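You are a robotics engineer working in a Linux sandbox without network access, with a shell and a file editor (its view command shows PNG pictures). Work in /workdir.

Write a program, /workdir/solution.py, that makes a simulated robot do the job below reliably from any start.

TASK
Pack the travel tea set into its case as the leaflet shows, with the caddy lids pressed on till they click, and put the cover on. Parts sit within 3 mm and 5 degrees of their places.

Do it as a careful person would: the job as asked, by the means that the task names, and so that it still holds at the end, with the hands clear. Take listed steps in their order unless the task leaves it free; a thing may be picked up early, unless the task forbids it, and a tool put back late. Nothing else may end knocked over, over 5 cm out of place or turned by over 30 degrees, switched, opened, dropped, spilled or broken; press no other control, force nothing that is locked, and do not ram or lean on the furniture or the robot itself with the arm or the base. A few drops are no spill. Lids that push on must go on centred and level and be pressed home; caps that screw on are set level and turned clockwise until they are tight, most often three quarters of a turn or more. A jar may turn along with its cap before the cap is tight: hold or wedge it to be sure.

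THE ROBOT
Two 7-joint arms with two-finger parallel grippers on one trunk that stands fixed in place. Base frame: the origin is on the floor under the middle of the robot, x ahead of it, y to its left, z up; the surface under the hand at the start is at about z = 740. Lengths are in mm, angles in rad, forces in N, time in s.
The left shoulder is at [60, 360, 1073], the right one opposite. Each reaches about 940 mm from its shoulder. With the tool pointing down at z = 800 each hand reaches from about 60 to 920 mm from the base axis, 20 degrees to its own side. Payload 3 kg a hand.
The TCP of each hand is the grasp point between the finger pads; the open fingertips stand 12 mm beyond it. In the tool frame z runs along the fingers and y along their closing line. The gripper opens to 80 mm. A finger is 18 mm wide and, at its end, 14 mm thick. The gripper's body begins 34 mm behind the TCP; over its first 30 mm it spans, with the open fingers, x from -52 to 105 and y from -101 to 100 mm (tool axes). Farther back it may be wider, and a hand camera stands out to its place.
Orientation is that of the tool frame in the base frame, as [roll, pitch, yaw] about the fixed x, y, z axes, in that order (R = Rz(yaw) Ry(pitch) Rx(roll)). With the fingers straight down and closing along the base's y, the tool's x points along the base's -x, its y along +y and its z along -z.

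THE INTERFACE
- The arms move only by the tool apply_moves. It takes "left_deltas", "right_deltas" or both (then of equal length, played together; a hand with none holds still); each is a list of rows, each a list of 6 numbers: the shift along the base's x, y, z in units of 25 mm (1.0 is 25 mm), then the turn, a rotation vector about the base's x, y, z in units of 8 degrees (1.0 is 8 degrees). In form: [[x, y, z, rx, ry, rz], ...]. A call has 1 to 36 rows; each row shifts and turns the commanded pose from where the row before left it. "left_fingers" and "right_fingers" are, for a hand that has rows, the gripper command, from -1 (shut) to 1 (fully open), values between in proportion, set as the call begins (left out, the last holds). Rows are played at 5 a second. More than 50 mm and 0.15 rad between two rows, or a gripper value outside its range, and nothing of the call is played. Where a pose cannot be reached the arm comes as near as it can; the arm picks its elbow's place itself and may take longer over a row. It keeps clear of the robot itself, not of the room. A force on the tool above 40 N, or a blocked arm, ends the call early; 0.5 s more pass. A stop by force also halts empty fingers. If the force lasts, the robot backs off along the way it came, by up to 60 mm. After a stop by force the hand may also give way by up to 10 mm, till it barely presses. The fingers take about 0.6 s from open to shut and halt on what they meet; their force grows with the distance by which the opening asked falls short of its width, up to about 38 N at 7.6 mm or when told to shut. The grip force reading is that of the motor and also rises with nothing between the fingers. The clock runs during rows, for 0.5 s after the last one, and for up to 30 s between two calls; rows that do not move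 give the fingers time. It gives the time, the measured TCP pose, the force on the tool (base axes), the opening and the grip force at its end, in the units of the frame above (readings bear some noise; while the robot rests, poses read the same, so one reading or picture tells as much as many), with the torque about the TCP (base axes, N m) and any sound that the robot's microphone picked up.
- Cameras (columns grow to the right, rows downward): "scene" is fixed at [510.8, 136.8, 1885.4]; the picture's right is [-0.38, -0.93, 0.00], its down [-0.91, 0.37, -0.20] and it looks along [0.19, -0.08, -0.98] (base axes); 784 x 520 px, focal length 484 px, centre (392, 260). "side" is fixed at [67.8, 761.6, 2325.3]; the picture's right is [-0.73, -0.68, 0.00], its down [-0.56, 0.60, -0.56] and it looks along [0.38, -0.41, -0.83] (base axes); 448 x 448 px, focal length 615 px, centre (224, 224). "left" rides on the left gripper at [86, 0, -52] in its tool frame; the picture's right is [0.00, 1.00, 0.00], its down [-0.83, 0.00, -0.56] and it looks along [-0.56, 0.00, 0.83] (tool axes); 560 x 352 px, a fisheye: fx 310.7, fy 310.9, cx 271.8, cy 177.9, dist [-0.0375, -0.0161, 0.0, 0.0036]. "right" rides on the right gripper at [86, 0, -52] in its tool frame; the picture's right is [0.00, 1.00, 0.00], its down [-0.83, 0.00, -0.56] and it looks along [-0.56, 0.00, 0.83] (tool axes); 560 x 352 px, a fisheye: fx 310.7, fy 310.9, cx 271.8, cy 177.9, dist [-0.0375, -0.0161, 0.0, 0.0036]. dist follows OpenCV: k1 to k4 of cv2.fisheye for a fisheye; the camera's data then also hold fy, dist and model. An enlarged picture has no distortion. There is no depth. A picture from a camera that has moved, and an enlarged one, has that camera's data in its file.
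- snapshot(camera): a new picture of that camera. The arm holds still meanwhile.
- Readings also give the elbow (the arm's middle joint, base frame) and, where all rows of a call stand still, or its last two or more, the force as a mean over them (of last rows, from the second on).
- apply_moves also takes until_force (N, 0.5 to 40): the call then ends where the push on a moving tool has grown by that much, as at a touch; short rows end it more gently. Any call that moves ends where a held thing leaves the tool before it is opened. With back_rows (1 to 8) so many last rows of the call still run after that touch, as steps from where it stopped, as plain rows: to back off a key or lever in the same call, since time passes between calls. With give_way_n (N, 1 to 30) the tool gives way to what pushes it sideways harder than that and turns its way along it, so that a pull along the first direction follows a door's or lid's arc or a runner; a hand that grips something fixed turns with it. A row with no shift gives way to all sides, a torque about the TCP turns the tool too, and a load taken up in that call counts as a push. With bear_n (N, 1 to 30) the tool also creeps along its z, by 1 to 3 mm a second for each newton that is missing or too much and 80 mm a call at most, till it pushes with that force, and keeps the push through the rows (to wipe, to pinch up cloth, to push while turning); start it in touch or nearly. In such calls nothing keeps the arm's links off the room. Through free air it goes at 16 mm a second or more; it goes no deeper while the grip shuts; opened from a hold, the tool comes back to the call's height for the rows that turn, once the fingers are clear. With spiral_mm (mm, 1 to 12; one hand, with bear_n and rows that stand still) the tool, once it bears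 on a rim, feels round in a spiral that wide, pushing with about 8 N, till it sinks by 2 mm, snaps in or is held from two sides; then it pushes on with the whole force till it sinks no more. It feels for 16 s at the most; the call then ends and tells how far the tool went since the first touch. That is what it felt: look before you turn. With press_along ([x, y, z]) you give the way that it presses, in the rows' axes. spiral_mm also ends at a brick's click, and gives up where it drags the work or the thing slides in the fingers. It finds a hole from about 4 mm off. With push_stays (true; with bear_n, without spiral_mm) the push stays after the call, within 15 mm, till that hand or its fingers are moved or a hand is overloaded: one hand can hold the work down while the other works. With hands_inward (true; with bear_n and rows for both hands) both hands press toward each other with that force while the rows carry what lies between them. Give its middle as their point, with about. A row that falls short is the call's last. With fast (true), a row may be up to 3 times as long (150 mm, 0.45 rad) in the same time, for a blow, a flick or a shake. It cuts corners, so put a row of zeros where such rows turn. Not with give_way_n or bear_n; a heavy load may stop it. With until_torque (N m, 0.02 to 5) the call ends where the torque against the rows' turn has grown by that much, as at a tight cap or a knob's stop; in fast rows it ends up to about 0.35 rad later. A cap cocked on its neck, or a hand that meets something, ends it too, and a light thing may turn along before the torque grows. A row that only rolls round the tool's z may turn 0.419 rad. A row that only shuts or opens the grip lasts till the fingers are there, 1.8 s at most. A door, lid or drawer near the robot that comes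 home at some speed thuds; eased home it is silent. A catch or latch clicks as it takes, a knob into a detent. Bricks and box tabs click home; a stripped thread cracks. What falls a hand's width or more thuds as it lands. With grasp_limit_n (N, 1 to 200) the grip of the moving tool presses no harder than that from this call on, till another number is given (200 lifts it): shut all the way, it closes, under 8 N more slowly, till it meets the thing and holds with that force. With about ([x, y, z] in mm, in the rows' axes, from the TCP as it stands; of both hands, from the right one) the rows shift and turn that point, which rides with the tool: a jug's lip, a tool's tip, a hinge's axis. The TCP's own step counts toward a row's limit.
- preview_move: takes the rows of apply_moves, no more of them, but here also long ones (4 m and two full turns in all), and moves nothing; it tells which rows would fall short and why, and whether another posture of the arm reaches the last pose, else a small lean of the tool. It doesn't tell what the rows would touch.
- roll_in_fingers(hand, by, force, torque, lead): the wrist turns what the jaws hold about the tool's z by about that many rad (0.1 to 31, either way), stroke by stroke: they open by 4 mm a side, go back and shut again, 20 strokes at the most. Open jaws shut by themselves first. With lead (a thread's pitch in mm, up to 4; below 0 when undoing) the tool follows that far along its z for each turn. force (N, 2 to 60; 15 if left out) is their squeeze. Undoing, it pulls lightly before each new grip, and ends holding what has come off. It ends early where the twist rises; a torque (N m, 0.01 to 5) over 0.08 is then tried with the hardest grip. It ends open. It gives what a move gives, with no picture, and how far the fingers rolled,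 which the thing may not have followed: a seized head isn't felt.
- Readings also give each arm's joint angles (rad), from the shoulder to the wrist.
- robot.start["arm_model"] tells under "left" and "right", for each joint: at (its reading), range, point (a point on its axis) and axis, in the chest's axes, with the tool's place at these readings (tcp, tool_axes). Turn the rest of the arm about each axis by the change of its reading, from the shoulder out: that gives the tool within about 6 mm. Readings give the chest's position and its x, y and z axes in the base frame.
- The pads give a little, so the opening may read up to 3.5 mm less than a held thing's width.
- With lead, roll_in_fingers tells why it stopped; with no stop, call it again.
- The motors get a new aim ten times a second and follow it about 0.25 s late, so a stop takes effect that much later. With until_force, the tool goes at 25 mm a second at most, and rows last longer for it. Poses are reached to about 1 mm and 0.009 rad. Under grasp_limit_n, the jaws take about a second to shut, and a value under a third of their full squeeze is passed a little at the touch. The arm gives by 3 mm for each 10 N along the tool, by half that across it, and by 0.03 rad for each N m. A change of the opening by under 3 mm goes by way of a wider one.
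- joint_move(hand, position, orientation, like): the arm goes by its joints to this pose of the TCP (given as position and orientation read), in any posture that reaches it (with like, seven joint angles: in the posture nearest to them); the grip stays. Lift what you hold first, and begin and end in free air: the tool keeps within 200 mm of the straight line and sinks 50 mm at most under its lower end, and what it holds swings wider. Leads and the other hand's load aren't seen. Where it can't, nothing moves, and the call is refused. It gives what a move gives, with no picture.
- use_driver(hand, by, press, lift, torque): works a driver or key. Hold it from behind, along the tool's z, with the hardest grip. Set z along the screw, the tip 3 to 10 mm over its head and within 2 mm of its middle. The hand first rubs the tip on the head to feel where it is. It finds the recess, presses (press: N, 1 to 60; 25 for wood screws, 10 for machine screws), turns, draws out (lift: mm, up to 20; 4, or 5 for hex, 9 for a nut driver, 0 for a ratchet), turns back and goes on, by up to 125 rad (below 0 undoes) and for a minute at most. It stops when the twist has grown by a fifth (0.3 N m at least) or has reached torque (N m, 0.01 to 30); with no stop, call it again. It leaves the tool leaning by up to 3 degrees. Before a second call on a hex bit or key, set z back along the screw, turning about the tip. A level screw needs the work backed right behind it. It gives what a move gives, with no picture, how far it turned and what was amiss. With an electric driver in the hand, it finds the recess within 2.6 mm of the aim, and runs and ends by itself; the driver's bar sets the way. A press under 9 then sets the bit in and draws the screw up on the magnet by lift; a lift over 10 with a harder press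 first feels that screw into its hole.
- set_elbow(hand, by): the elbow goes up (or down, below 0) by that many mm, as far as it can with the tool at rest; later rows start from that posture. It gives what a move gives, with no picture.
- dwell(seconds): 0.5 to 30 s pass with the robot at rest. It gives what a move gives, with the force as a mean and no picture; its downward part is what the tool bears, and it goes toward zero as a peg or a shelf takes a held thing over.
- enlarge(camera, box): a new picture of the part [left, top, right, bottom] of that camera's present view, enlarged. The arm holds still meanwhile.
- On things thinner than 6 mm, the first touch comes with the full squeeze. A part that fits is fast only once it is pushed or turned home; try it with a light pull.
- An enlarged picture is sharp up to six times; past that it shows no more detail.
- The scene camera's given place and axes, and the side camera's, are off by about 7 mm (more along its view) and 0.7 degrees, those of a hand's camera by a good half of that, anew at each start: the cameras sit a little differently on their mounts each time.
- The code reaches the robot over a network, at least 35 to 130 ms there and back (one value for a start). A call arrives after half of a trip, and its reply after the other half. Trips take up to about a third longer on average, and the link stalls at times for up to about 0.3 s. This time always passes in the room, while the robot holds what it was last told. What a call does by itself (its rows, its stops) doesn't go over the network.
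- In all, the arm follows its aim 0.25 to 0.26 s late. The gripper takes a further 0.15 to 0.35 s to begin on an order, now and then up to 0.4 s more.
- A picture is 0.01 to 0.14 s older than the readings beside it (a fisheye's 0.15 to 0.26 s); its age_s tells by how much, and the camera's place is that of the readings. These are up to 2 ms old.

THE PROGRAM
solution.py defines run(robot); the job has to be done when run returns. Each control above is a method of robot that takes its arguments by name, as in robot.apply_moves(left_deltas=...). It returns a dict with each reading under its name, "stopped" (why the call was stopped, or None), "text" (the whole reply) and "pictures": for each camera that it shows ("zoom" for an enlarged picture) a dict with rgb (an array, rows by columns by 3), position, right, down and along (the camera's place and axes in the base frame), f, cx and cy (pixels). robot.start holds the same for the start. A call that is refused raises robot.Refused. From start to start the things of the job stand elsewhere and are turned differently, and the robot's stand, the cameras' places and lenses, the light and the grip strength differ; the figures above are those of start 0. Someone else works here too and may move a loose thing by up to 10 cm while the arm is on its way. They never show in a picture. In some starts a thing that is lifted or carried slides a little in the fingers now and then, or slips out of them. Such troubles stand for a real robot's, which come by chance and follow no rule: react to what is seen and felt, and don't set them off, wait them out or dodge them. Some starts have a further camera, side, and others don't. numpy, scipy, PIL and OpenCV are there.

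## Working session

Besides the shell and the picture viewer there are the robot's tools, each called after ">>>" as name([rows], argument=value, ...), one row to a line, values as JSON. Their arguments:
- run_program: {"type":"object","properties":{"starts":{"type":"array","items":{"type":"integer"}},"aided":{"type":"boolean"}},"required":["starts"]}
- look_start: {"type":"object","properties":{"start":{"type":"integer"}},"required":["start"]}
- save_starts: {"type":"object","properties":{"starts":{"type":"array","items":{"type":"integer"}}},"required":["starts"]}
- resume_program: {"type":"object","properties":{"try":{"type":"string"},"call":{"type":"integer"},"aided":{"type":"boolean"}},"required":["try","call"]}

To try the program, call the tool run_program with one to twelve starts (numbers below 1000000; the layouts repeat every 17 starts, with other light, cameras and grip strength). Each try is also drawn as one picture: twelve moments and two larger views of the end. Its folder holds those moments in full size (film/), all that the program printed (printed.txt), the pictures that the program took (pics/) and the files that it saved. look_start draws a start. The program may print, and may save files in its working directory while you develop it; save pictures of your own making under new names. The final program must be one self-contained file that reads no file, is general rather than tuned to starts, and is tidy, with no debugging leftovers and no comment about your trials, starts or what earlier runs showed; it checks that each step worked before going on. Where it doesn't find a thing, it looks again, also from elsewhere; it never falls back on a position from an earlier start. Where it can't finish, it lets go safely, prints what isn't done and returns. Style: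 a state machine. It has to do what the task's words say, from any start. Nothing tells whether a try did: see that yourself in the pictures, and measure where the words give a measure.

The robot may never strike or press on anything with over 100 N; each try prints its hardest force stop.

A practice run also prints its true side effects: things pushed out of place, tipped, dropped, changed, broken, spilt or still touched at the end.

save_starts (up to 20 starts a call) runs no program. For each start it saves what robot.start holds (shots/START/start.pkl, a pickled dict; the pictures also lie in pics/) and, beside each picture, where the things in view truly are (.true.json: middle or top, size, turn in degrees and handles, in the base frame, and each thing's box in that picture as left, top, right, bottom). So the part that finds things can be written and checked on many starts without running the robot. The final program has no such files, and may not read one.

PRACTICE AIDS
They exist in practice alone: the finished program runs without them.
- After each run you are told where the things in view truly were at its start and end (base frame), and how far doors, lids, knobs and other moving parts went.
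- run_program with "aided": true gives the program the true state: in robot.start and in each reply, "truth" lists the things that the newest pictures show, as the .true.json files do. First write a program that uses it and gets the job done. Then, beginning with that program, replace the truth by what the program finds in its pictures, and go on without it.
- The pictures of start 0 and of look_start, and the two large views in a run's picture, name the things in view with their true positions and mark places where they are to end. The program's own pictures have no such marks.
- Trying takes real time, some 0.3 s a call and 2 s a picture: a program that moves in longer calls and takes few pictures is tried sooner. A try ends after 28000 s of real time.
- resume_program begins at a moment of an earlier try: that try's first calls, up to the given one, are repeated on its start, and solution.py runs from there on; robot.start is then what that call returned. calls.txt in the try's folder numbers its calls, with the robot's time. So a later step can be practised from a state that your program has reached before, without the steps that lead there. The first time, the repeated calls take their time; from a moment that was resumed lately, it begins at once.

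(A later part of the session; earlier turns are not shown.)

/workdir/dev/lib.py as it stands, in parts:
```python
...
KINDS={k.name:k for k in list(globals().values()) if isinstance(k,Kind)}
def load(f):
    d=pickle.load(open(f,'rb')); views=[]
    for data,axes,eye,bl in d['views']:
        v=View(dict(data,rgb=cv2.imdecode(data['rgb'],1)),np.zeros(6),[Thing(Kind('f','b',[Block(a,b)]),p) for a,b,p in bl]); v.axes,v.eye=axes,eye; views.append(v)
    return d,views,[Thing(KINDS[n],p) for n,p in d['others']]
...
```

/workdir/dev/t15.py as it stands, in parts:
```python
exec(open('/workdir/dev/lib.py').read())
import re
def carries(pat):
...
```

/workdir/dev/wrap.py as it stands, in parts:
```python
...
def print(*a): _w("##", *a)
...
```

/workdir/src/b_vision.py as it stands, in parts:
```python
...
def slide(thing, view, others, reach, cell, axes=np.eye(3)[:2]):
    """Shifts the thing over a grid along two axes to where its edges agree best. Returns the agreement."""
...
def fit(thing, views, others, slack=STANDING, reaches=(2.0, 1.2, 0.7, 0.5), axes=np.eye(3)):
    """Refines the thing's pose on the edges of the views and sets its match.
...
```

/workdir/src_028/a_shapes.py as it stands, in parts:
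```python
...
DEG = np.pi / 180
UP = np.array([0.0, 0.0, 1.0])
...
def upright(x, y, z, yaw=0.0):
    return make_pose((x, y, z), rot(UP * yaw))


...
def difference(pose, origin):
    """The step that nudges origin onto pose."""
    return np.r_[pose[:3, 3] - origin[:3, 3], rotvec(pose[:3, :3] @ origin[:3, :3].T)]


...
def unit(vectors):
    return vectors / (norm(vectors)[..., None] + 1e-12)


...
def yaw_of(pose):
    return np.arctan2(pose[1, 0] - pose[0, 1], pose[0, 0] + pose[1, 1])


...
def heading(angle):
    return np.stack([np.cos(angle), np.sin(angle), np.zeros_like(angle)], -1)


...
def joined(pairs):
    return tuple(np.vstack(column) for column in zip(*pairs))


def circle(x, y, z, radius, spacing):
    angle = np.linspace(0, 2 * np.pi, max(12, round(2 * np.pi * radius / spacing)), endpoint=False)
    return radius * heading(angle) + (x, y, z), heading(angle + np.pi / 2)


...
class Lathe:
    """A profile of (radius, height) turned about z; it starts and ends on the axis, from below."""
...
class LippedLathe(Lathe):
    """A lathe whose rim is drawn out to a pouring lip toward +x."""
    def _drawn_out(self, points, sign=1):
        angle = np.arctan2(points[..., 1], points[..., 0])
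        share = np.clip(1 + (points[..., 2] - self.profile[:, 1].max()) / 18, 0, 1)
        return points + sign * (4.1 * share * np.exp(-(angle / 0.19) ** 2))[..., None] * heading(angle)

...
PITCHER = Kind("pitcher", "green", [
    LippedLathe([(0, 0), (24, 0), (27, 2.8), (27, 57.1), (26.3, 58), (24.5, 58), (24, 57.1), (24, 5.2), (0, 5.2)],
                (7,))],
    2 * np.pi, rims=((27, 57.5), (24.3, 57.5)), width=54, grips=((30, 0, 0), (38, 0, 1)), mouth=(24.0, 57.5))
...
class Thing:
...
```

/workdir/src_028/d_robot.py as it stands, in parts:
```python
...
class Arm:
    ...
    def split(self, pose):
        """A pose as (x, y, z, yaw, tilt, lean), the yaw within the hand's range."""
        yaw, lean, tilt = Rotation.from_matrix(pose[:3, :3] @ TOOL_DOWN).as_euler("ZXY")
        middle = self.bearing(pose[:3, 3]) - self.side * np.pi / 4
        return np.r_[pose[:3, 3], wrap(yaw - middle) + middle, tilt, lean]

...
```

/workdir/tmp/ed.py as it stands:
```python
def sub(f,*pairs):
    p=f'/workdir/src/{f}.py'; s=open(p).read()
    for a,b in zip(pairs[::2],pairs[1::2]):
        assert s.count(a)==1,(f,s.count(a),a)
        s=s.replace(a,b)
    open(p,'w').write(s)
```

```bash
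cd /workdir && cat > dev/t16.py <<'EOF'
exec(open('/workdir/dev/t15.py').read().split("if __name__")[0])
res=[]
for run,tag,d,v,others,tool,nxt in carries(sys.argv[1]):
    k=KINDS[d['kind']]; pads=tool[:3,1]; ac=unit(np.cross(pads,UP)); ac*=np.sign(ac@tool[:3,0]); axes=np.stack([ac,pads,np.cross(ac,pads)],1); out=[]
    for span,slack in (((4,.5),[20,.12,.05,1e-4,.002,1e-4]),((.5,8),[.08,.12,20,1e-4,.002,1e-4]),((16,16),[20,.12,20,1e-4,.3,1e-4])):
        tr=[Thing(k,d['pose']),Thing(k,d['pose'])]
        slide(tr[1],v,others,max(span),max(span)/12,axes.T[[0,2]]*np.array(span)[:,None]/max(span))
        for t in tr: fit(t,[v],others,np.array(slack),(2,1.2,.7,.5),axes)
        t=max(tr,key=lambda t:t.match); df=difference(t.pose,d['pose']); out.append((t.match,df[:3]@ac,df[2],df[3:]@pads/DEG))
    o=np.array(out); res.append((run[-7:],tag,k.name,o,nxt))
    if np.ptp(o[:,1])>1.2 or o[:,0].max()<.6:
        print(run[-3:],tag[:4],f'{k.name:10}',' | '.join(f'{m:.2f} x{x:+.1f} z{z:+.1f} p{p:+.1f}' for m,x,z,p in out),nxt[0][2:50] if nxt else '',flush=True)
pickle.dump(res,open('/workdir/tmp/held_%s.pkl'%sys.argv[1][:3],'wb'))
EOF
(python dev/t16.py '025_*' > tmp/o25.txt &) ; python dev/t16.py '028_*'; sleep 20; echo; cat tmp/o25.txt
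```

```text
101 f008 cup        0.60 x-0.7 z+0.2 p+0.0 | 0.64 x+0.0 z+0.8 p+0.0 | 0.67 x-1.5 z-1.6 p+1.3  lower cup 1 [-0.6  0.8  0. ] 0.0 82.5 m0.71 
101 f018 cup        0.58 x-0.9 z-0.5 p+0.1 | 0.58 x-0.5 z-0.3 p+0.0 | 0.73 x-3.0 z-1.9 p+0.9  lower cup 3 [-1.   0.1  0. ] 0.0 67.5 m0.71 
101 f042 cup        0.63 x-0.3 z+0.0 p+0.0 | 0.65 x+0.0 z+0.4 p-0.1 | 0.69 x+1.1 z+1.1 p-0.0  upper cup 3 [-0.9  0.7  0. ] 0.0 52.7 m0.69 
101 f089 infuser    0.79 x-4.1 z-0.5 p+0.0 | 0.50 x-0.5 z+0.1 p+0.2 | 0.79 x-4.4 z-0.8 p+0.3  infuser [-0.1  1.1  0. ] 0.0 120.0 m0.90 
102 f018 cup        0.67 x-1.3 z-0.4 p+0.2 | 0.69 x-0.5 z-0.0 p+0.1 | 0.76 x+0.1 z-0.4 p+1.2  lower cup 3 [-0.4  0.1  0. ] 0.0 22.6 m0.73 
102 f078 strainer   0.76 x-0.6 z+0.0 p+0.1 | 0.79 x+0.0 z+0.3 p+0.2 | 0.79 x+1.2 z+0.7 p+0.8  strainer [0.4 0.3 0. ] 0.0 120.1 m0.84 
109 f029 cup        0.62 x+1.2 z-0.0 p+0.0 | 0.65 x-0.0 z-1.3 p+0.1 | 0.69 x-2.7 z-3.1 p-0.4  upper cup 2 [0.9 0.3 0. ] 0.0 67.4 m0.80 
109 f051 caddy lid  0.49 x+4.0 z-0.5 p+0.1 | 0.89 x+0.1 z-3.5 p-0.1 | 0.89 x+0.2 z-3.3 p-0.2  spiral
109 f062 caddy lid  0.88 x-1.3 z+0.0 p-0.1 | 0.89 x-0.0 z+0.9 p+0.0 | 0.92 x-1.0 z+0.4 p-0.5  lid of the red caddy [0.1 0.4 0. ] 0.0 112.5 m0
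109 f081 strainer   0.80 x-0.9 z-0.0 p-0.0 | 0.85 x-0.5 z+0.2 p+0.0 | 0.75 x+1.0 z+0.9 p+1.1  strainer [-0.6  1.2  0. ] 0.0 127.5 m0.70 
109 f087 infuser    0.83 x-0.1 z-0.5 p-0.1 | 0.83 x-0.4 z-0.8 p-0.2 | 0.80 x-1.4 z-0.8 p-1.8  infuser [0.  0.9 0. ] 0.0 97.5 m0.80 
112 f023 cup        0.41 x+0.1 z-0.0 p-0.1 | 0.42 x-0.0 z-0.0 p-0.1 | 0.48 x-1.3 z-0.5 p-1.1  upper cup 1 [0.3 1.4 0. ] 0.0 67.5 m0.76 
112 f029 cup        0.50 x+2.2 z-0.0 p-0.0 | 0.68 x-0.4 z-2.3 p+0.0 | 0.73 x+0.3 z-1.9 p+0.3  upper cup 2 [0.5 0.9 0. ] 0.0 60.0 m0.76 
112 f076 strainer   0.87 x-1.3 z+0.0 p-0.1 | 0.89 x-0.3 z+0.7 p+0.1 | 0.86 x-0.1 z+0.7 p+0.4  strainer [ 1.  -0.6  0. ] 0.0 120.1 m0.89 
112 f082 infuser    0.54 x+3.6 z-0.5 p+0.2 | 0.58 x-0.2 z-4.6 p+0.1 | 0.47 x-2.0 z-0.7 p-2.3  infuser [-2.1  1.8  0. ] 0.0 120.0 m0.90 CORREC
112 f100 teapot lid 0.77 x-0.1 z-0.5 p-0.0 | 0.76 x-0.5 z-0.8 p-0.0 | 0.84 x-2.9 z-1.4 p-1.8  teapot lid [-2.   1.1  0. ] 0.0 60.1 m0.84 
113 f029 cup        0.59 x+0.8 z+0.0 p+0.1 | 0.55 x-0.4 z-1.5 p+0.2 | 0.60 x+0.9 z-0.9 p+1.2  upper cup 2 [0.7 0.7 0. ] 0.0 60.1 m0.68 
113 f082 infuser    0.75 x-2.6 z-0.0 p+0.1 | 0.63 x-0.5 z+0.5 p+0.2 | 0.80 x-2.6 z-0.2 p+0.7  infuser [-0.6  1.4  0. ] 0.0 127.6 m0.88 
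114 f018 cup        0.75 x-1.9 z-0.0 p+0.3 | 0.63 x-0.6 z+0.3 p+0.1 | 0.88 x-1.6 z+0.0 p+0.9  lower cup 3 [-1.  -0.5  0. ] 0.0 -7.4 m0.79 
114 f075 teapot     0.47 x+0.9 z+0.0 p+0.2 | 0.41 x+0.7 z+1.5 p+0.1 | 0.42 x+1.2 z+1.5 p+0.8 
114 f091 infuser    0.74 x-1.2 z+0.4 p+0.1 | 0.81 x-0.5 z+1.1 p-0.0 | 0.81 x+0.1 z+1.3 p-0.1  infuser [-0.7  3.  -0. ] 0.0 127.4 m0.69 CORREC
114 f103 teapot lid 0.67 x+0.4 z+0.5 p-0.0 | 0.72 x+0.5 z+0.7 p-0.0 | 0.71 x+4.0 z+2.2 p+1.0  teapot lid [-3.5  2.8 -0. ] 0.0 97.5 m0.58 CORR
114 f109 teapot lid 0.63 x+0.8 z+0.3 p-0.0 | 0.61 x+0.0 z-0.0 p-0.0 | 0.68 x-7.5 z-3.3 p-2.9  teapot lid [-1.   0.9  0. ] 0.0 97.5 m0.76 
114 f124 cup        0.44 x-2.3 z+0.5 p-0.1 | 0.59 x+0.5 z+2.2 p-0.1 | 0.69 x+3.7 z+3.7 p+0.9  upper cup 1 [ 0.9 -0.3 -0. ] 0.0 67.4 m0.40 
116 f018 cup        0.69 x-0.4 z+0.0 p-0.2 | 0.69 x-0.0 z+0.4 p-0.2 | 0.79 x-1.8 z-1.9 p+0.3  lower cup 3 [-0.5  1.   0. ] 0.0 7.5 m0.73 
116 f023 cup        0.74 x+1.0 z+0.0 p+0.1 | 0.65 x+0.1 z-0.4 p-0.1 | 0.73 x+1.6 z+0.4 p+0.5  upper cup 1 [2. 1. 0.] 0.0 60.0 m0.77 
117 f008 cup        0.73 x-0.0 z-0.0 p-0.0 | 0.74 x-0.0 z-0.0 p-0.0 | 0.78 x-1.7 z-2.1 p+0.6  lower cup 1 [0.9 0.8 0. ] 0.0 97.5 m0.79 
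117 f082 infuser    0.60 x-3.9 z+0.5 p-0.0 | 0.50 x-0.5 z+2.4 p+0.1 | 0.74 x-1.5 z+1.7 p+2.5  infuser [0.5 1.2 0. ] 0.0 119.8 m0.88 
117 f088 teapot lid 0.82 x-0.6 z-0.4 p-0.0 | 0.84 x-0.0 z-0.1 p-0.0 | 0.83 x-1.6 z-0.4 p-1.2  teapot lid [-0.   2.2  0. ] 0.0 82.6 m0.90 
117 f103 teapot lid 0.81 x+0.5 z-0.5 p-0.0 | 0.82 x-0.0 z-0.7 p-0.0 | 0.78 x-3.1 z-1.5 p-1.5  teapot lid [-0.2  2.   0. ] 0.0 82.4 m0.85 
118 f018 cup        0.80 x-1.1 z-0.5 p+0.1 | 0.78 x+0.0 z-0.2 p+0.2 | 0.86 x-1.6 z-1.0 p+0.8  lower cup 3 [0.1 0.  0. ] 0.0 67.6 m0.66 
118 f076 teapot     0.75 x-0.4 z-0.5 p-0.1 | 0.75 x-0.5 z-0.5 p-0.1 | 0.71 x+0.9 z-0.0 p+1.3  teapot [1.  1.4 0. ] 0.0 1.4 m0.77 
118 f093 teapot lid 0.79 x-0.3 z-0.0 p-0.0 | 0.79 x-0.0 z+0.0 p-0.0 | 0.80 x-1.8 z-0.1 p-1.4  teapot lid [-0.6  1.8  0. ] 0.0 74.9 m0.83 
119 f010 cup        0.75 x-0.3 z+0.0 p-0.1 | 0.76 x-0.4 z-0.0 p-0.1 | 0.81 x-1.6 z-2.1 p+0.7  lower cup 1 [0.7 0.1 0. ] 0.0 30.0 m0.76 
119 f084 infuser    0.76 x+2.5 z+0.6 p-0.2 | 0.40 x+0.6 z-2.1 p-0.1 | 0.80 x+2.3 z+1.0 p-1.1  infuser [0.1 0.5 0. ] 0.0 97.5 m0.76 
119 f090 teapot lid 0.32 x+0.4 z+0.0 p-0.0 | 0.73 x+0.3 z-3.5 p-0.1 | 0.79 x-2.1 z-4.4 p-2.1  spiral
119 f093 teapot lid 0.40 x-0.9 z+0.5 p-0.0 | 0.54 x+0.5 z+2.0 p-0.0 | 0.53 x+1.0 z+2.1 p-1.4  spiral
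119 f099 teapot lid 0.32 x+1.8 z-0.5 p-0.0 | 0.72 x-0.5 z-4.5 p-0.1 | 0.84 x-1.6 z-5.0 p-2.1  teapot lid [-0.9  1.5  0. ] 0.0 7.5 m0.79 
120 f003 scoop      0.60 x-1.0 z-0.5 p+0.0 | 0.57 x-0.5 z-0.6 p-0.1 | 0.60 x-1.1 z-0.6 p+0.0  scoop [-0.1 -0.4  0. ] 0.0 179.7 m0.68 
120 f061 caddy lid  0.64 x-1.5 z+0.5 p-0.1 | 0.75 x-0.0 z+1.6 p+0.0 | 0.73 x-0.3 z+1.4 p-0.0  lid of the blue caddy [ 0.2  1.6 -0. ] 0.0 97.3
120 f089 infuser    0.81 x-2.5 z-0.3 p+0.2 | 0.68 x-0.5 z+0.6 p+0.2 | 0.80 x-1.6 z-0.1 p+0.8  infuser [-0.6 -0.3  0. ] 0.0 119.9 m0.83 

100 f023 cup        0.65 x-0.8 z-0.2 p-0.0 | 0.64 x+0.0 z+0.4 p+0.0 | 0.70 x+0.5 z+0.6 p+0.3  upper cup 1 [-0.5 -0.8  0. ] 0.0 75.3 m0.72 
100 f081 strainer   0.76 x-0.8 z+0.0 p+0.0 | 0.76 x-0.5 z+0.2 p+0.1 | 0.77 x+1.0 z+0.8 p+0.6  strainer [-0.3  0.9 -0. ] 0.0 119.9 m0.87 
100 f093 teapot lid 0.75 x-0.4 z-0.5 p+0.0 | 0.75 x-0.5 z-0.6 p-0.0 | 0.69 x-4.0 z-1.9 p-1.2  teapot lid [-0.5 -0.4  0. ] 0.0 82.3 m0.85 
101 f020 cup        0.72 x-0.7 z+0.0 p-0.1 | 0.73 x-0.3 z+0.3 p-0.1 | 0.81 x-1.6 z-1.8 p+1.8  lower cup 3 [ 0.3 -0.8  0. ] 0.0 67.3 m0.68 
101 f025 cup        0.56 x+0.3 z+0.0 p-0.0 | 0.53 x+0.0 z-0.2 p+0.0 | 0.78 x-0.9 z-1.9 p+1.5  upper cup 1 [-0.8 -1.2  0. ] 0.0 67.6 m0.76 
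101 f038 cup        0.48 x+0.8 z-0.0 p+0.0 | 0.51 x-0.3 z-1.0 p+0.1 | 0.59 x-1.5 z-2.1 p+0.8  upper cup 3 [ 0.3 -1.8  0. ] 0.0 45.2 m0.71 
101 f091 infuser    0.61 x-4.0 z+0.0 p+0.2 | 0.53 x-0.5 z+1.6 p+0.1 | 0.68 x-3.5 z+0.0 p+1.0  infuser [-0.4 -0.2  0. ] 0.0 120.2 m0.84 
101 f097 teapot lid 0.80 x+0.3 z-0.0 p-0.0 | 0.80 x+0.1 z-0.2 p+0.0 | 0.82 x-1.3 z-0.5 p-0.8  teapot lid [-0.3 -0.7  0. ] 0.0 75.0 m0.87 
102 f003 scoop      0.52 x+0.7 z-0.0 p+0.1 | 0.64 x-0.1 z-0.8 p-0.1 | 0.47 x+4.4 z+3.5 p+2.2  spiral
102 f013 cup        0.72 x+0.3 z+0.5 p-0.2 | 0.73 x-0.0 z+0.6 p-0.2 | 0.81 x-1.9 z-1.8 p+0.9  lower cup 2 [-1.2  1.   0. ] 0.0 59.9 m0.74 
102 f018 cup        0.61 x-1.1 z-0.5 p+0.2 | 0.61 x-0.4 z+0.1 p+0.2 | 0.74 x+0.3 z-0.1 p+1.3  lower cup 3 [0.6 0.  0. ] 0.0 22.8 m0.77 
102 f023 cup        0.67 x+0.5 z+0.0 p+0.0 | 0.59 x+0.1 z-0.1 p-0.1 | 0.70 x+1.5 z+0.9 p+0.1  upper cup 1 [0.2 0.3 0. ] 0.0 67.3 m0.80 
102 f041 blue caddy 0.44 x+1.1 z-0.0 p-0.1 | 0.60 x-0.4 z-1.5 p+0.1 | 0.70 x+0.2 z-1.3 p+0.3  blue caddy [ 0.6 -0.7  0. ] 0.0 104.7 m0.67 
102 f051 caddy lid  0.72 x+0.5 z-0.6 p+0.2 | 0.87 x-0.5 z-1.6 p+0.1 | 0.89 x-0.8 z-1.7 p+0.3  lid of the blue caddy [-3.2 -1.3 -3. ] 1.0 120.
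102 f057 caddy lid  0.43 x-0.6 z+0.5 p-0.0 | 0.52 x+0.3 z+1.2 p-0.1 | 0.60 x+2.4 z+1.7 p-3.2  seat: the caddy lid met something over its plac
102 f071 caddy lid  0.31 x+0.1 z+0.5 p-0.0 | 0.38 x+0.0 z+1.1 p-0.0 | 0.52 x+2.3 z+3.5 p+0.8  lid of the blue caddy [-0.1  1.4  0. ] 0.0 -7.6
102 f089 pitcher    0.51 x+1.5 z-0.6 p-0.1 | 0.78 x-0.1 z-1.1 p-0.2 | 0.77 x-0.3 z-1.1 p-0.4  pitcher [1.9 0.5 0. ] 0.0 -2.3 m0.57 
102 f116 teapot lid 0.55 x+1.6 z+0.5 p-0.0 | 0.44 x-0.5 z+0.3 p-0.0 | 0.65 x-10.5 z-3.6 p-2.9  teapot lid [ 0.1 -0.9  0. ] 0.0 74.7 m0.74 
103 f018 cup        0.64 x-1.1 z+0.2 p+0.0 | 0.68 x-0.5 z+0.6 p+0.1 | 0.75 x-2.2 z-1.8 p+1.2  lower cup 3 [-1.1  0.2  0. ] 0.0 60.1 m0.62 
103 f023 cup        0.71 x+0.8 z+0.0 p+0.0 | 0.66 x-0.5 z-1.8 p+0.1 | 0.75 x+0.0 z-1.6 p+1.1  upper cup 1 [ 1.3 -0.   0. ] 0.0 60.0 m0.68 
103 f036 cup        0.68 x+1.5 z+0.5 p-0.1 | 0.67 x-0.4 z-1.7 p+0.2 | 0.80 x-0.2 z-1.7 p+1.2  upper cup 3 [-0.2  0.2  0. ] 0.0 60.0 m0.69 
104 f018 cup        0.67 x+0.7 z-0.0 p-0.0 | 0.83 x-0.5 z-1.4 p+0.3 | 0.81 x-1.7 z-2.1 p+0.5  lower cup 3 [-1.3  0.3  0. ] 0.0 -7.6 m0.83 
104 f074 teapot     0.68 x+0.3 z-0.1 p-0.0 | 0.74 x+0.1 z-0.3 p-0.0 | 0.67 x+1.4 z+0.2 p+1.1  teapot [0.3 1.4 0. ] 0.0 -0.9 m0.78 
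104 f091 teapot lid 0.82 x-0.3 z+0.0 p-0.1 | 0.82 x+0.4 z+0.3 p-0.0 | 0.85 x-1.1 z-0.0 p-1.6  teapot lid [0.5 0.3 0. ] 0.0 82.5 m0.86 
105 f018 cup        0.82 x-0.6 z-0.5 p+0.2 | 0.81 x-0.5 z-0.7 p+0.3 | 0.93 x-1.9 z-1.5 p+0.5  lower cup 3 [-1.1  0.8  0. ] 0.0 67.6 m0.81 
106 f018 cup        0.83 x-1.5 z-0.4 p+0.1 | 0.79 x+0.0 z+0.6 p-0.0 | 0.79 x+0.3 z+0.7 p+0.1  lower cup 3 [0.5 1.  0. ] 0.0 7.4 m0.84 
107 f003 scoop      0.55 x+0.5 z-0.0 p+0.2 | 0.54 x+0.0 z-0.5 p+0.0 | 0.57 x+0.1 z-0.4 p+0.0  scoop [-0.2  0.5  0. ] 0.0 0.2 m0.74 
107 f008 cup        0.76 x-1.6 z-0.5 p-0.0 | 0.70 x-0.5 z+0.3 p+0.1 | 0.77 x-1.8 z-0.6 p-0.1  lower cup 1 [-0.5  0.3  0. ] 0.0 75.1 m0.76 
107 f018 cup        0.82 x-0.4 z-0.5 p-0.1 | 0.84 x-0.5 z-0.7 p-0.0 | 0.89 x-2.0 z-1.9 p+0.7  lower cup 3 [-0.1  0.4  0. ] 0.0 -22.5 m0.82 
107 f029 cup        0.78 x-0.4 z-0.0 p+0.0 | 0.79 x-0.4 z-0.0 p+0.0 | 0.84 x-1.8 z-1.9 p+0.4  upper cup 2 [ 0.2 -0.6  0. ] 0.0 52.6 m0.81 
107 f035 cup        0.76 x-0.3 z-0.5 p-0.1 | 0.73 x-0.0 z-0.4 p-0.0 | 0.76 x-1.3 z-1.6 p+0.1  upper cup 3 [ 0.3 -0.7  0. ] 0.0 59.8 m0.85 
108 f031 cup        0.65 x+0.4 z-0.5 p+0.1 | 0.74 x-0.0 z-1.1 p+0.2 | 0.71 x-1.4 z-2.2 p+0.1  upper cup 2 [ 0.8 -0.7  0. ] 0.0 60.1 m0.82 
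108 f087 teapot lid 0.86 x+1.1 z+0.0 p-0.0 | 0.77 x+0.4 z-0.4 p-0.0 | 0.75 x+2.4 z+0.7 p+0.6  teapot lid [-0.9  1.4  0. ] 0.0 97.4 m0.85 
110 f008 cup        0.58 x-1.2 z-0.0 p-0.1 | 0.60 x-0.5 z+0.5 p-0.0 | 0.66 x-2.0 z-1.8 p+0.8  lower cup 1 [-1.4 -0.1  0. ] 0.0 75.1 m0.79 
110 f018 cup        0.72 x-0.2 z+0.0 p-0.1 | 0.72 x-0.0 z+0.2 p-0.1 | 0.77 x-2.1 z-2.5 p+0.7  lower cup 3 [-0.8  0.1  0. ] 0.0 37.7 m0.71 
110 f023 cup        0.72 x+0.6 z+0.0 p-0.0 | 0.70 x+0.1 z-0.2 p-0.1 | 0.73 x+1.4 z+0.7 p+0.1  upper cup 1 [-0.3  0.5 -0. ] 0.0 59.9 m0.65 
110 f079 infuser    0.83 x+0.1 z+0.2 p+0.0 | 0.83 x+0.1 z+0.3 p+0.1 | 0.81 x+1.4 z+0.9 p+1.7  infuser [-0.2  0.2  0. ] 0.0 60.0 m0.77 
111 f008 cup        0.73 x+0.2 z-0.0 p-0.0 | 0.75 x-0.5 z-0.7 p-0.1 | 0.79 x-1.1 z-2.0 p+0.6  lower cup 1 [0.4 0.5 0. ] 0.0 75.0 m0.84 
111 f018 cup        0.70 x+0.7 z+0.0 p-0.0 | 0.81 x-0.5 z-1.4 p+0.2 | 0.89 x-1.4 z-2.0 p+0.7  lower cup 3 [-0.9 -0.4  0. ] 0.0 52.3 m0.80 
111 f075 strainer   0.77 x+0.2 z+0.5 p+0.0 | 0.78 x+0.5 z+0.7 p+0.1 | 0.73 x+1.5 z+1.1 p+0.6  strainer [0.3 0.3 0. ] 0.0 112.6 m0.82 
111 f087 teapot lid 0.94 x+0.5 z+0.5 p-0.0 | 0.93 x+0.4 z+0.5 p-0.0 | 0.91 x+2.3 z+1.3 p+1.0  teapot lid [0.1 1.7 0. ] 0.0 97.5 m0.66 
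```

```bash
cd /workdir/tmp && cat > e2.py <<'EOF'
from ed import sub
sub('a_shapes',
'''    def edges(self, eye):
        found = []
        for i, (r, z) in enumerate(self.profile[1:-1], 1):
            points, tangents = circle(0, 0, z, r, 2.5)
''','''    def edges(self, eye, spacing=2.5):
        found = []
        for i, (r, z) in enumerate(self.profile[1:-1], 1):
            points, tangents = circle(0, 0, z, r, spacing)
''')
EOF
python e2.py; cd ..; cat > dev/t17.py <<'EOF'
exec(open('/workdir/dev/lib.py').read())
TR={109:(-107,-97),101:(-93,-92),102:(-96,-88),112:(-61,-92),113:(-115,-90),114:(-115,-94),115:(-74,-77),116:(-90,-87),117:(-93,-88),118:(-93,-94),119:(-96,-88),120:(-81,-87)}
data=[]
for n,tr in TR.items():
    fa=sorted(glob.glob(f'/workdir/runs/028_start{n}/f*_approach_pitcher.pkl'))[0]; fv=sorted(glob.glob(f'/workdir/runs/028_start{n}/f*_verify_pitcher.pkl'))[-1]
    data+=[(load(fa),tr[0]),(load(fv),tr[1])]
S=PITCHER.solids[0]
def variant(spacing,crease,amp,wid,zone=0.5):
    def out(self,points,sign=1):
        angle=np.arctan2(points[...,1],points[...,0]); share=np.clip(1+(points[...,2]-58)/18,0,1)
        return points+sign*(amp*share*np.exp(-(angle/wid)**2))[...,None]*heading(angle)
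    def edges(self,eye):
        def onlip(p): return (abs(np.arctan2(p[:,1],p[:,0]))<zone)&(p[:,2]>40)
        self.creases=(7,); p,t=Lathe.edges(self,eye); k=~onlip(p)
        self.creases=crease; q,u=Lathe.edges(self,eye,spacing); m=onlip(q)&(abs(u[:,2])<.1)
        p,t=joined([(p[k],t[k]),(q[m],u[m])])
        return self._drawn_out(p),unit(self._drawn_out(p+.1*t)-self._drawn_out(p))
    LippedLathe._drawn_out=out; LippedLathe.edges=edges
def ev(label):
    e=[]
    for (d,views,others),y in data:
        starts=[upright(*d['after'][:3,3],(y+o)*DEG) for o in (-4,4)]
        r=[]
        for s in starts:
            t=Thing(PITCHER,s); fit(t,views,others); r.append(yaw_of(t.pose)/DEG-y)
        e.append(r)
    e=np.array(e); print(label,'from-4: %.2f±%.2f'%(e[:,0].mean(),e[:,0].std()),'from+4: %.2f±%.2f'%(e[:,1].mean(),e[:,1].std()),'max %.1f'%abs(e).max(),e.mean(1).round(1),flush=True)
ev('old')
for a in [(2.5,(7,),4.1,.19),(1.0,(7,),4.1,.19),(1.0,(3,7),4.1,.19),(1.0,(3,6,7),4.1,.19),(1.0,(7,),4.5,.19),(1.0,(7,),4.1,.22),(1.0,(7,),3.7,.19),(1.0,(7,),4.1,.16),(1.0,(7,),4.5,.22)]:
    variant(*a); ev(str(a))
EOF
time python dev/t17.py
```

```text
old from-4: -1.08±0.73 from+4: -0.04±1.38 max 3.2 [-1.4  0.2 -0.6 -1.2 -1.  -0.6 -0.7 -2.  -0.2 -2.2 -0.1 -0.1 -1.1 -0.9  0.6  0.8 -0.8 -1.4 -0.6 -0.1 -0.7 -0.9  0.8  0.8]
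(2.5, (7,), 4.1, 0.19) from-4: -1.08±0.74 from+4: -0.04±1.39 max 3.2 [-1.4  0.2 -0.6 -1.2 -1.  -0.6 -0.7 -2.  -0.2 -2.2 -0.1 -0.1 -1.1 -0.9  0.6  0.9 -0.8 -1.4 -0.6 -0.1 -0.7 -0.9  0.7  0.9]
(1.0, (7,), 4.1, 0.19) from-4: -0.88±0.58 from+4: -0.08±1.12 max 3.0 [-0.1  0.1 -0.6 -1.1 -1.  -0.5 -0.7 -1.9 -0.1 -0.8  0.1 -0.1 -1.1 -0.7 -0.3  0.6 -0.9 -1.1 -0.6 -0.4 -1.  -1.1  0.8  1. ]
(1.0, (3, 7), 4.1, 0.19) from-4: -0.81±0.90 from+4: 0.07±1.22 max 2.3 [ 0.2 -0.1 -0.8 -1.1 -1.1 -0.7 -1.2 -1.9  1.  -1.7  0.8 -0.6  0.5  0.9  0.6  0.9 -1.1 -1.2  0.2 -0.6 -1.1 -1.4  0.2  0.6]
(1.0, (3, 6, 7), 4.1, 0.19) from-4: -0.81±0.90 from+4: 0.07±1.22 max 2.3 [ 0.2 -0.1 -0.8 -1.1 -1.1 -0.7 -1.2 -1.9  1.  -1.7  0.8 -0.6  0.5  0.9  0.6  0.9 -1.1 -1.2  0.2 -0.6 -1.1 -1.4  0.2  0.7]
(1.0, (7,), 4.5, 0.19) from-4: -0.76±0.56 from+4: -0.27±0.91 max 2.0 [-0.4  0.  -0.8 -1.3 -1.2 -0.6 -0.7 -2.   0.1 -0.5  0.2  0.1 -1.1 -0.1  0.1  0.2 -0.9 -1.1 -0.6 -0.5 -1.2 -1.1  0.6  0.5]
(1.0, (7,), 4.1, 0.22) from-4: -0.74±1.54 from+4: -0.38±1.36 max 5.1 [-0.3  0.7 -1.4 -1.8 -1.7 -1.4 -1.2 -2.6 -0.1 -0.5  0.4  0.3  0.4 -1.8  1.2  1.5 -1.5 -1.8 -1.3 -0.9 -1.6 -1.7  1.9  1.7]
(1.0, (7,), 3.7, 0.19) from-4: -1.00±0.97 from+4: 0.95±2.04 max 4.7 [-0.5 -0.   0.2 -0.8  0.2 -0.2  0.7 -1.7 -0.1 -2.2 -0.3  0.2 -2.   1.1  1.2  1.4  0.2 -0.6  0.7  0.1 -0.4 -0.5  1.1  1.6]
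(1.0, (7,), 4.1, 0.16) from-4: -2.08±0.68 from+4: 0.97±1.30 max 4.3 [-0.8 -0.6 -0.7 -0.7 -0.7 -0.4 -0.7 -1.3  0.1 -0.7 -0.9 -0.5 -0.5 -1.7  0.1 -0.4 -0.9 -1.  -0.5 -0.2 -0.8 -0.5  0.5  0.6]
(1.0, (7,), 4.5, 0.22) from-4: -1.20±1.97 from+4: -0.47±1.57 max 6.3 [ 0.2  1.2 -2.1 -2.6 -2.3 -2.2 -1.9 -2.4 -0.2 -0.4  0.9  0.4 -0.8 -2.2  1.4  1.8 -2.3 -1.5 -1.9 -1.5 -2.1 -2.5  1.1  1.7]
real	0m25.789s
user	0m24.249s
sys	0m1.551s
```

```bash
cd /workdir && sed -i '/^ev(.old.)/,$d' dev/t17.py && cat >> dev/t17.py <<'EOF'
for a in [(1.0,(7,),4.5,.17),(1.0,(7,),4.9,.17),(1.0,(7,),4.5,.15),(1.0,(7,),4.9,.15),(1.0,(3,7),4.5,.17),(1.0,(3,7),4.9,.17),(0.7,(7,),4.7,.17,0.4),(0.7,(3,7),4.7,.17,0.4),(1.0,(7,),5.3,.16)]:
    variant(*a); ev(str(a))
EOF
python dev/t17.py
```

```text
(1.0, (7,), 4.5, 0.17) from-4: -1.38±0.62 from+4: 0.30±1.35 max 4.4 [-1.2 -0.4 -0.5 -1.1 -0.8 -0.4 -0.7 -1.7  0.2 -0.7 -0.7  0.3 -1.  -1.6 -0.1  0.5 -1.  -1.1 -0.8 -0.2 -1.3 -0.9  0.7  1.6]
(1.0, (7,), 4.9, 0.17) from-4: -1.21±0.54 from+4: 0.12±0.81 max 2.4 [-0.3 -0.7 -0.2 -0.4 -0.7 -0.2 -0.6 -1.3 -0.9 -0.4 -0.1 -0.7 -1.1 -1.2 -0.3 -1.3 -0.8 -0.9 -0.4 -0.2 -0.8 -0.3  0.4  0.5]
(1.0, (7,), 4.5, 0.15) from-4: -2.75±0.75 from+4: 1.32±0.97 max 4.8 [-0.6 -0.7 -1.  -1.2 -0.3 -0.6 -0.9 -1.4  0.  -1.5 -0.5 -1.4  0.2 -1.5 -0.3  0.2 -0.8 -1.1 -0.5 -0.5 -1.4 -1.  -0.7  0.5]
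(1.0, (7,), 4.9, 0.15) from-4: -2.69±1.18 from+4: 1.78±1.32 max 5.3 [-0.9 -1.3 -0.6 -0.2 -0.7  0.7 -0.8 -0.6 -1.   0.4 -1.6 -0.7 -0.2 -1.6 -0.7  1.3 -0.6 -0.7 -0.5 -0.6 -0.8 -0.9 -0.7  2.4]
(1.0, (3, 7), 4.5, 0.17) from-4: -1.37±0.68 from+4: 0.68±0.98 max 3.3 [ 0.4 -0.5  0.3 -1.  -0.  -0.9 -0.3 -0.8  0.2 -0.7  0.2 -0.8  0.  -0.3  0.1 -0.1  0.1 -1.   0.3 -1.3 -0.2 -1.9 -0.5  0.3]
(1.0, (3, 7), 4.9, 0.17) from-4: -1.12±0.56 from+4: 1.11±1.29 max 4.8 [ 0.9 -0.7  0.1 -0.6  0.2 -0.4 -0.5  0.6  1.1  1.5  0.5 -0.1  0.1 -0.9 -0.1 -0.7  0.3 -1.   0.4 -0.7 -0.2  0.7 -0.4 -0.2]
(0.7, (7,), 4.7, 0.17, 0.4) from-4: -1.38±0.68 from+4: 0.13±1.15 max 4.2 [-1.3 -0.4 -0.7 -0.7 -0.9 -0.5 -0.7 -1.4  0.1 -1.9 -0.1 -0.8 -1.  -1.4 -0.1 -1.  -0.7 -0.9 -0.5 -0.3 -0.9 -0.7  0.2  1.5]
(0.7, (3, 7), 4.7, 0.17, 0.4) from-4: -1.11±0.53 from+4: 0.56±0.94 max 2.2 [ 0.7 -0.4  0.2 -0.7 -0.1 -0.6 -0.1 -1.2  0.5 -0.6  0.5 -0.3 -0.1 -0.8 -0.  -0.6  0.  -1.2  0.3 -0.7 -0.1 -1.1 -0.5  0.2]
(1.0, (7,), 5.3, 0.16) from-4: -1.54±0.82 from+4: 1.45±1.44 max 5.0 [-0.1  0.7 -0.5 -0.5 -0.9  0.4  1.   0.1 -0.8 -1.   0.1  1.5 -1.4 -1.1  0.1  1.2 -0.  -0.5 -0.2  0.1 -0.2 -0.7  0.1  1.4]
```

```bash
cd /workdir && sed -i '/^for a in \[/,$d' dev/t17.py && cat >> dev/t17.py <<'EOF'
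def variant2(arcs,amp,wid,zone=0.4,step=0.03):
    variant(1,(7,),amp,wid); S.creases=(7,)
    def edges(self,eye):
        p,t=Lathe.edges(self,eye); k=(abs(np.arctan2(p[:,1],p[:,0]))>zone)|(p[:,2]<40); a=np.arange(-zone,zone+.01,step)
        p,t=joined([(p[k],t[k])]+[(r*heading(a)+UP*z,heading(a+np.pi/2)) for r,z in arcs])
        return self._drawn_out(p),unit(self._drawn_out(p+.1*t)-self._drawn_out(p))
    LippedLathe.edges=edges
def ev(label):
    e=[];m=[]
    for (d,views,others),y in data:
        r=[]
        for o in (-4,4):
            t=Thing(PITCHER,upright(*d['after'][:3,3],(y+o)*DEG)); fit(t,views,others); fit(t,views,others); r.append(yaw_of(t.pose)/DEG-y); m.append(t.match)
        e.append(r)
    e=np.array(e); print(label,'from-4: %.2f±%.2f'%(e[:,0].mean(),e[:,0].std()),'from+4: %.2f±%.2f'%(e[:,1].mean(),e[:,1].std()),'max %.1f m%.3f'%(abs(e).max(),np.mean(m)),e.mean(1).round(1),flush=True)
for arcs in (((26.8,57.6),(24.2,57.6)),((27,57.1),(24.3,57.8))):
    for amp,wid in ((4.7,.17),(4.7,.18),(4.4,.18)): variant2(arcs,amp,wid); ev(str((arcs,amp,wid)))
EOF
python dev/t17.py
```

```text
(((26.8, 57.6), (24.2, 57.6)), 4.7, 0.17) from-4: -0.79±0.92 from+4: 0.19±0.72 max 2.3 m0.731 [-0.4 -0.2  0.5  0.5  0.1  1.  -0.7 -0.2  0.1 -0.3 -0.2 -0.4 -1.4 -0.5 -0.9 -0.6  0.4 -1.  -0.3 -0.5  0.1 -0.9 -1.5  0.1]
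(((26.8, 57.6), (24.2, 57.6)), 4.7, 0.18) from-4: 0.14±0.65 from+4: 0.21±0.60 max 1.3 m0.758 [ 0.4 -0.6  0.7  0.2  0.4  0.8  0.5 -0.3  0.3  0.2 -0.3  1.2 -1.   0.6 -0.1  0.4  0.6 -1.1  0.2  1.   0.3 -0.8 -0.3  1.2]
(((26.8, 57.6), (24.2, 57.6)), 4.4, 0.18) from-4: 0.03±0.90 from+4: 0.68±0.67 max 2.5 m0.748 [ 0.1 -0.7  1.2  0.5  0.5  1.   1.3 -0.2  0.6  0.   0.3  0.1 -0.4 -0.   0.4  0.8  1.1 -0.4 -0.1  1.   0.4 -0.5  0.4  1. ]
(((27, 57.1), (24.3, 57.8)), 4.7, 0.17) from-4: -0.61±0.50 from+4: -0.11±0.86 max 1.9 m0.739 [-0.2 -0.6  0.6 -0.6  0.6 -0.6 -0.6 -1.3 -0.  -1.7  0.3 -0.1 -1.2 -0.5 -0.2 -0.3  0.1 -1.1  0.5 -0.6  0.3 -1.3 -0.1  0.1]
(((27, 57.1), (24.3, 57.8)), 4.7, 0.18) from-4: -0.28±0.53 from+4: -0.26±0.54 max 1.3 m0.767 [ 0.2 -0.4  0.1 -0.8 -0.1 -0.3 -0.1 -1.3 -0.3 -1.2  0.6  0.1 -0.6  0.2  0.3  0.2  0.1 -1.1 -0.1 -0.4 -0.5 -1.3 -0.3  0.4]
(((27, 57.1), (24.3, 57.8)), 4.4, 0.18) from-4: -0.43±0.56 from+4: -0.23±0.74 max 1.6 m0.771 [-0.2 -0.4  0.3 -0.8  0.4 -0.6 -0.2 -1.4 -0.3 -1.6  0.5  0.2 -1.2  0.2 -0.5  0.2 -0.1 -1.   0.6 -0.5 -0.5 -1.3  0.1  0.2]
```

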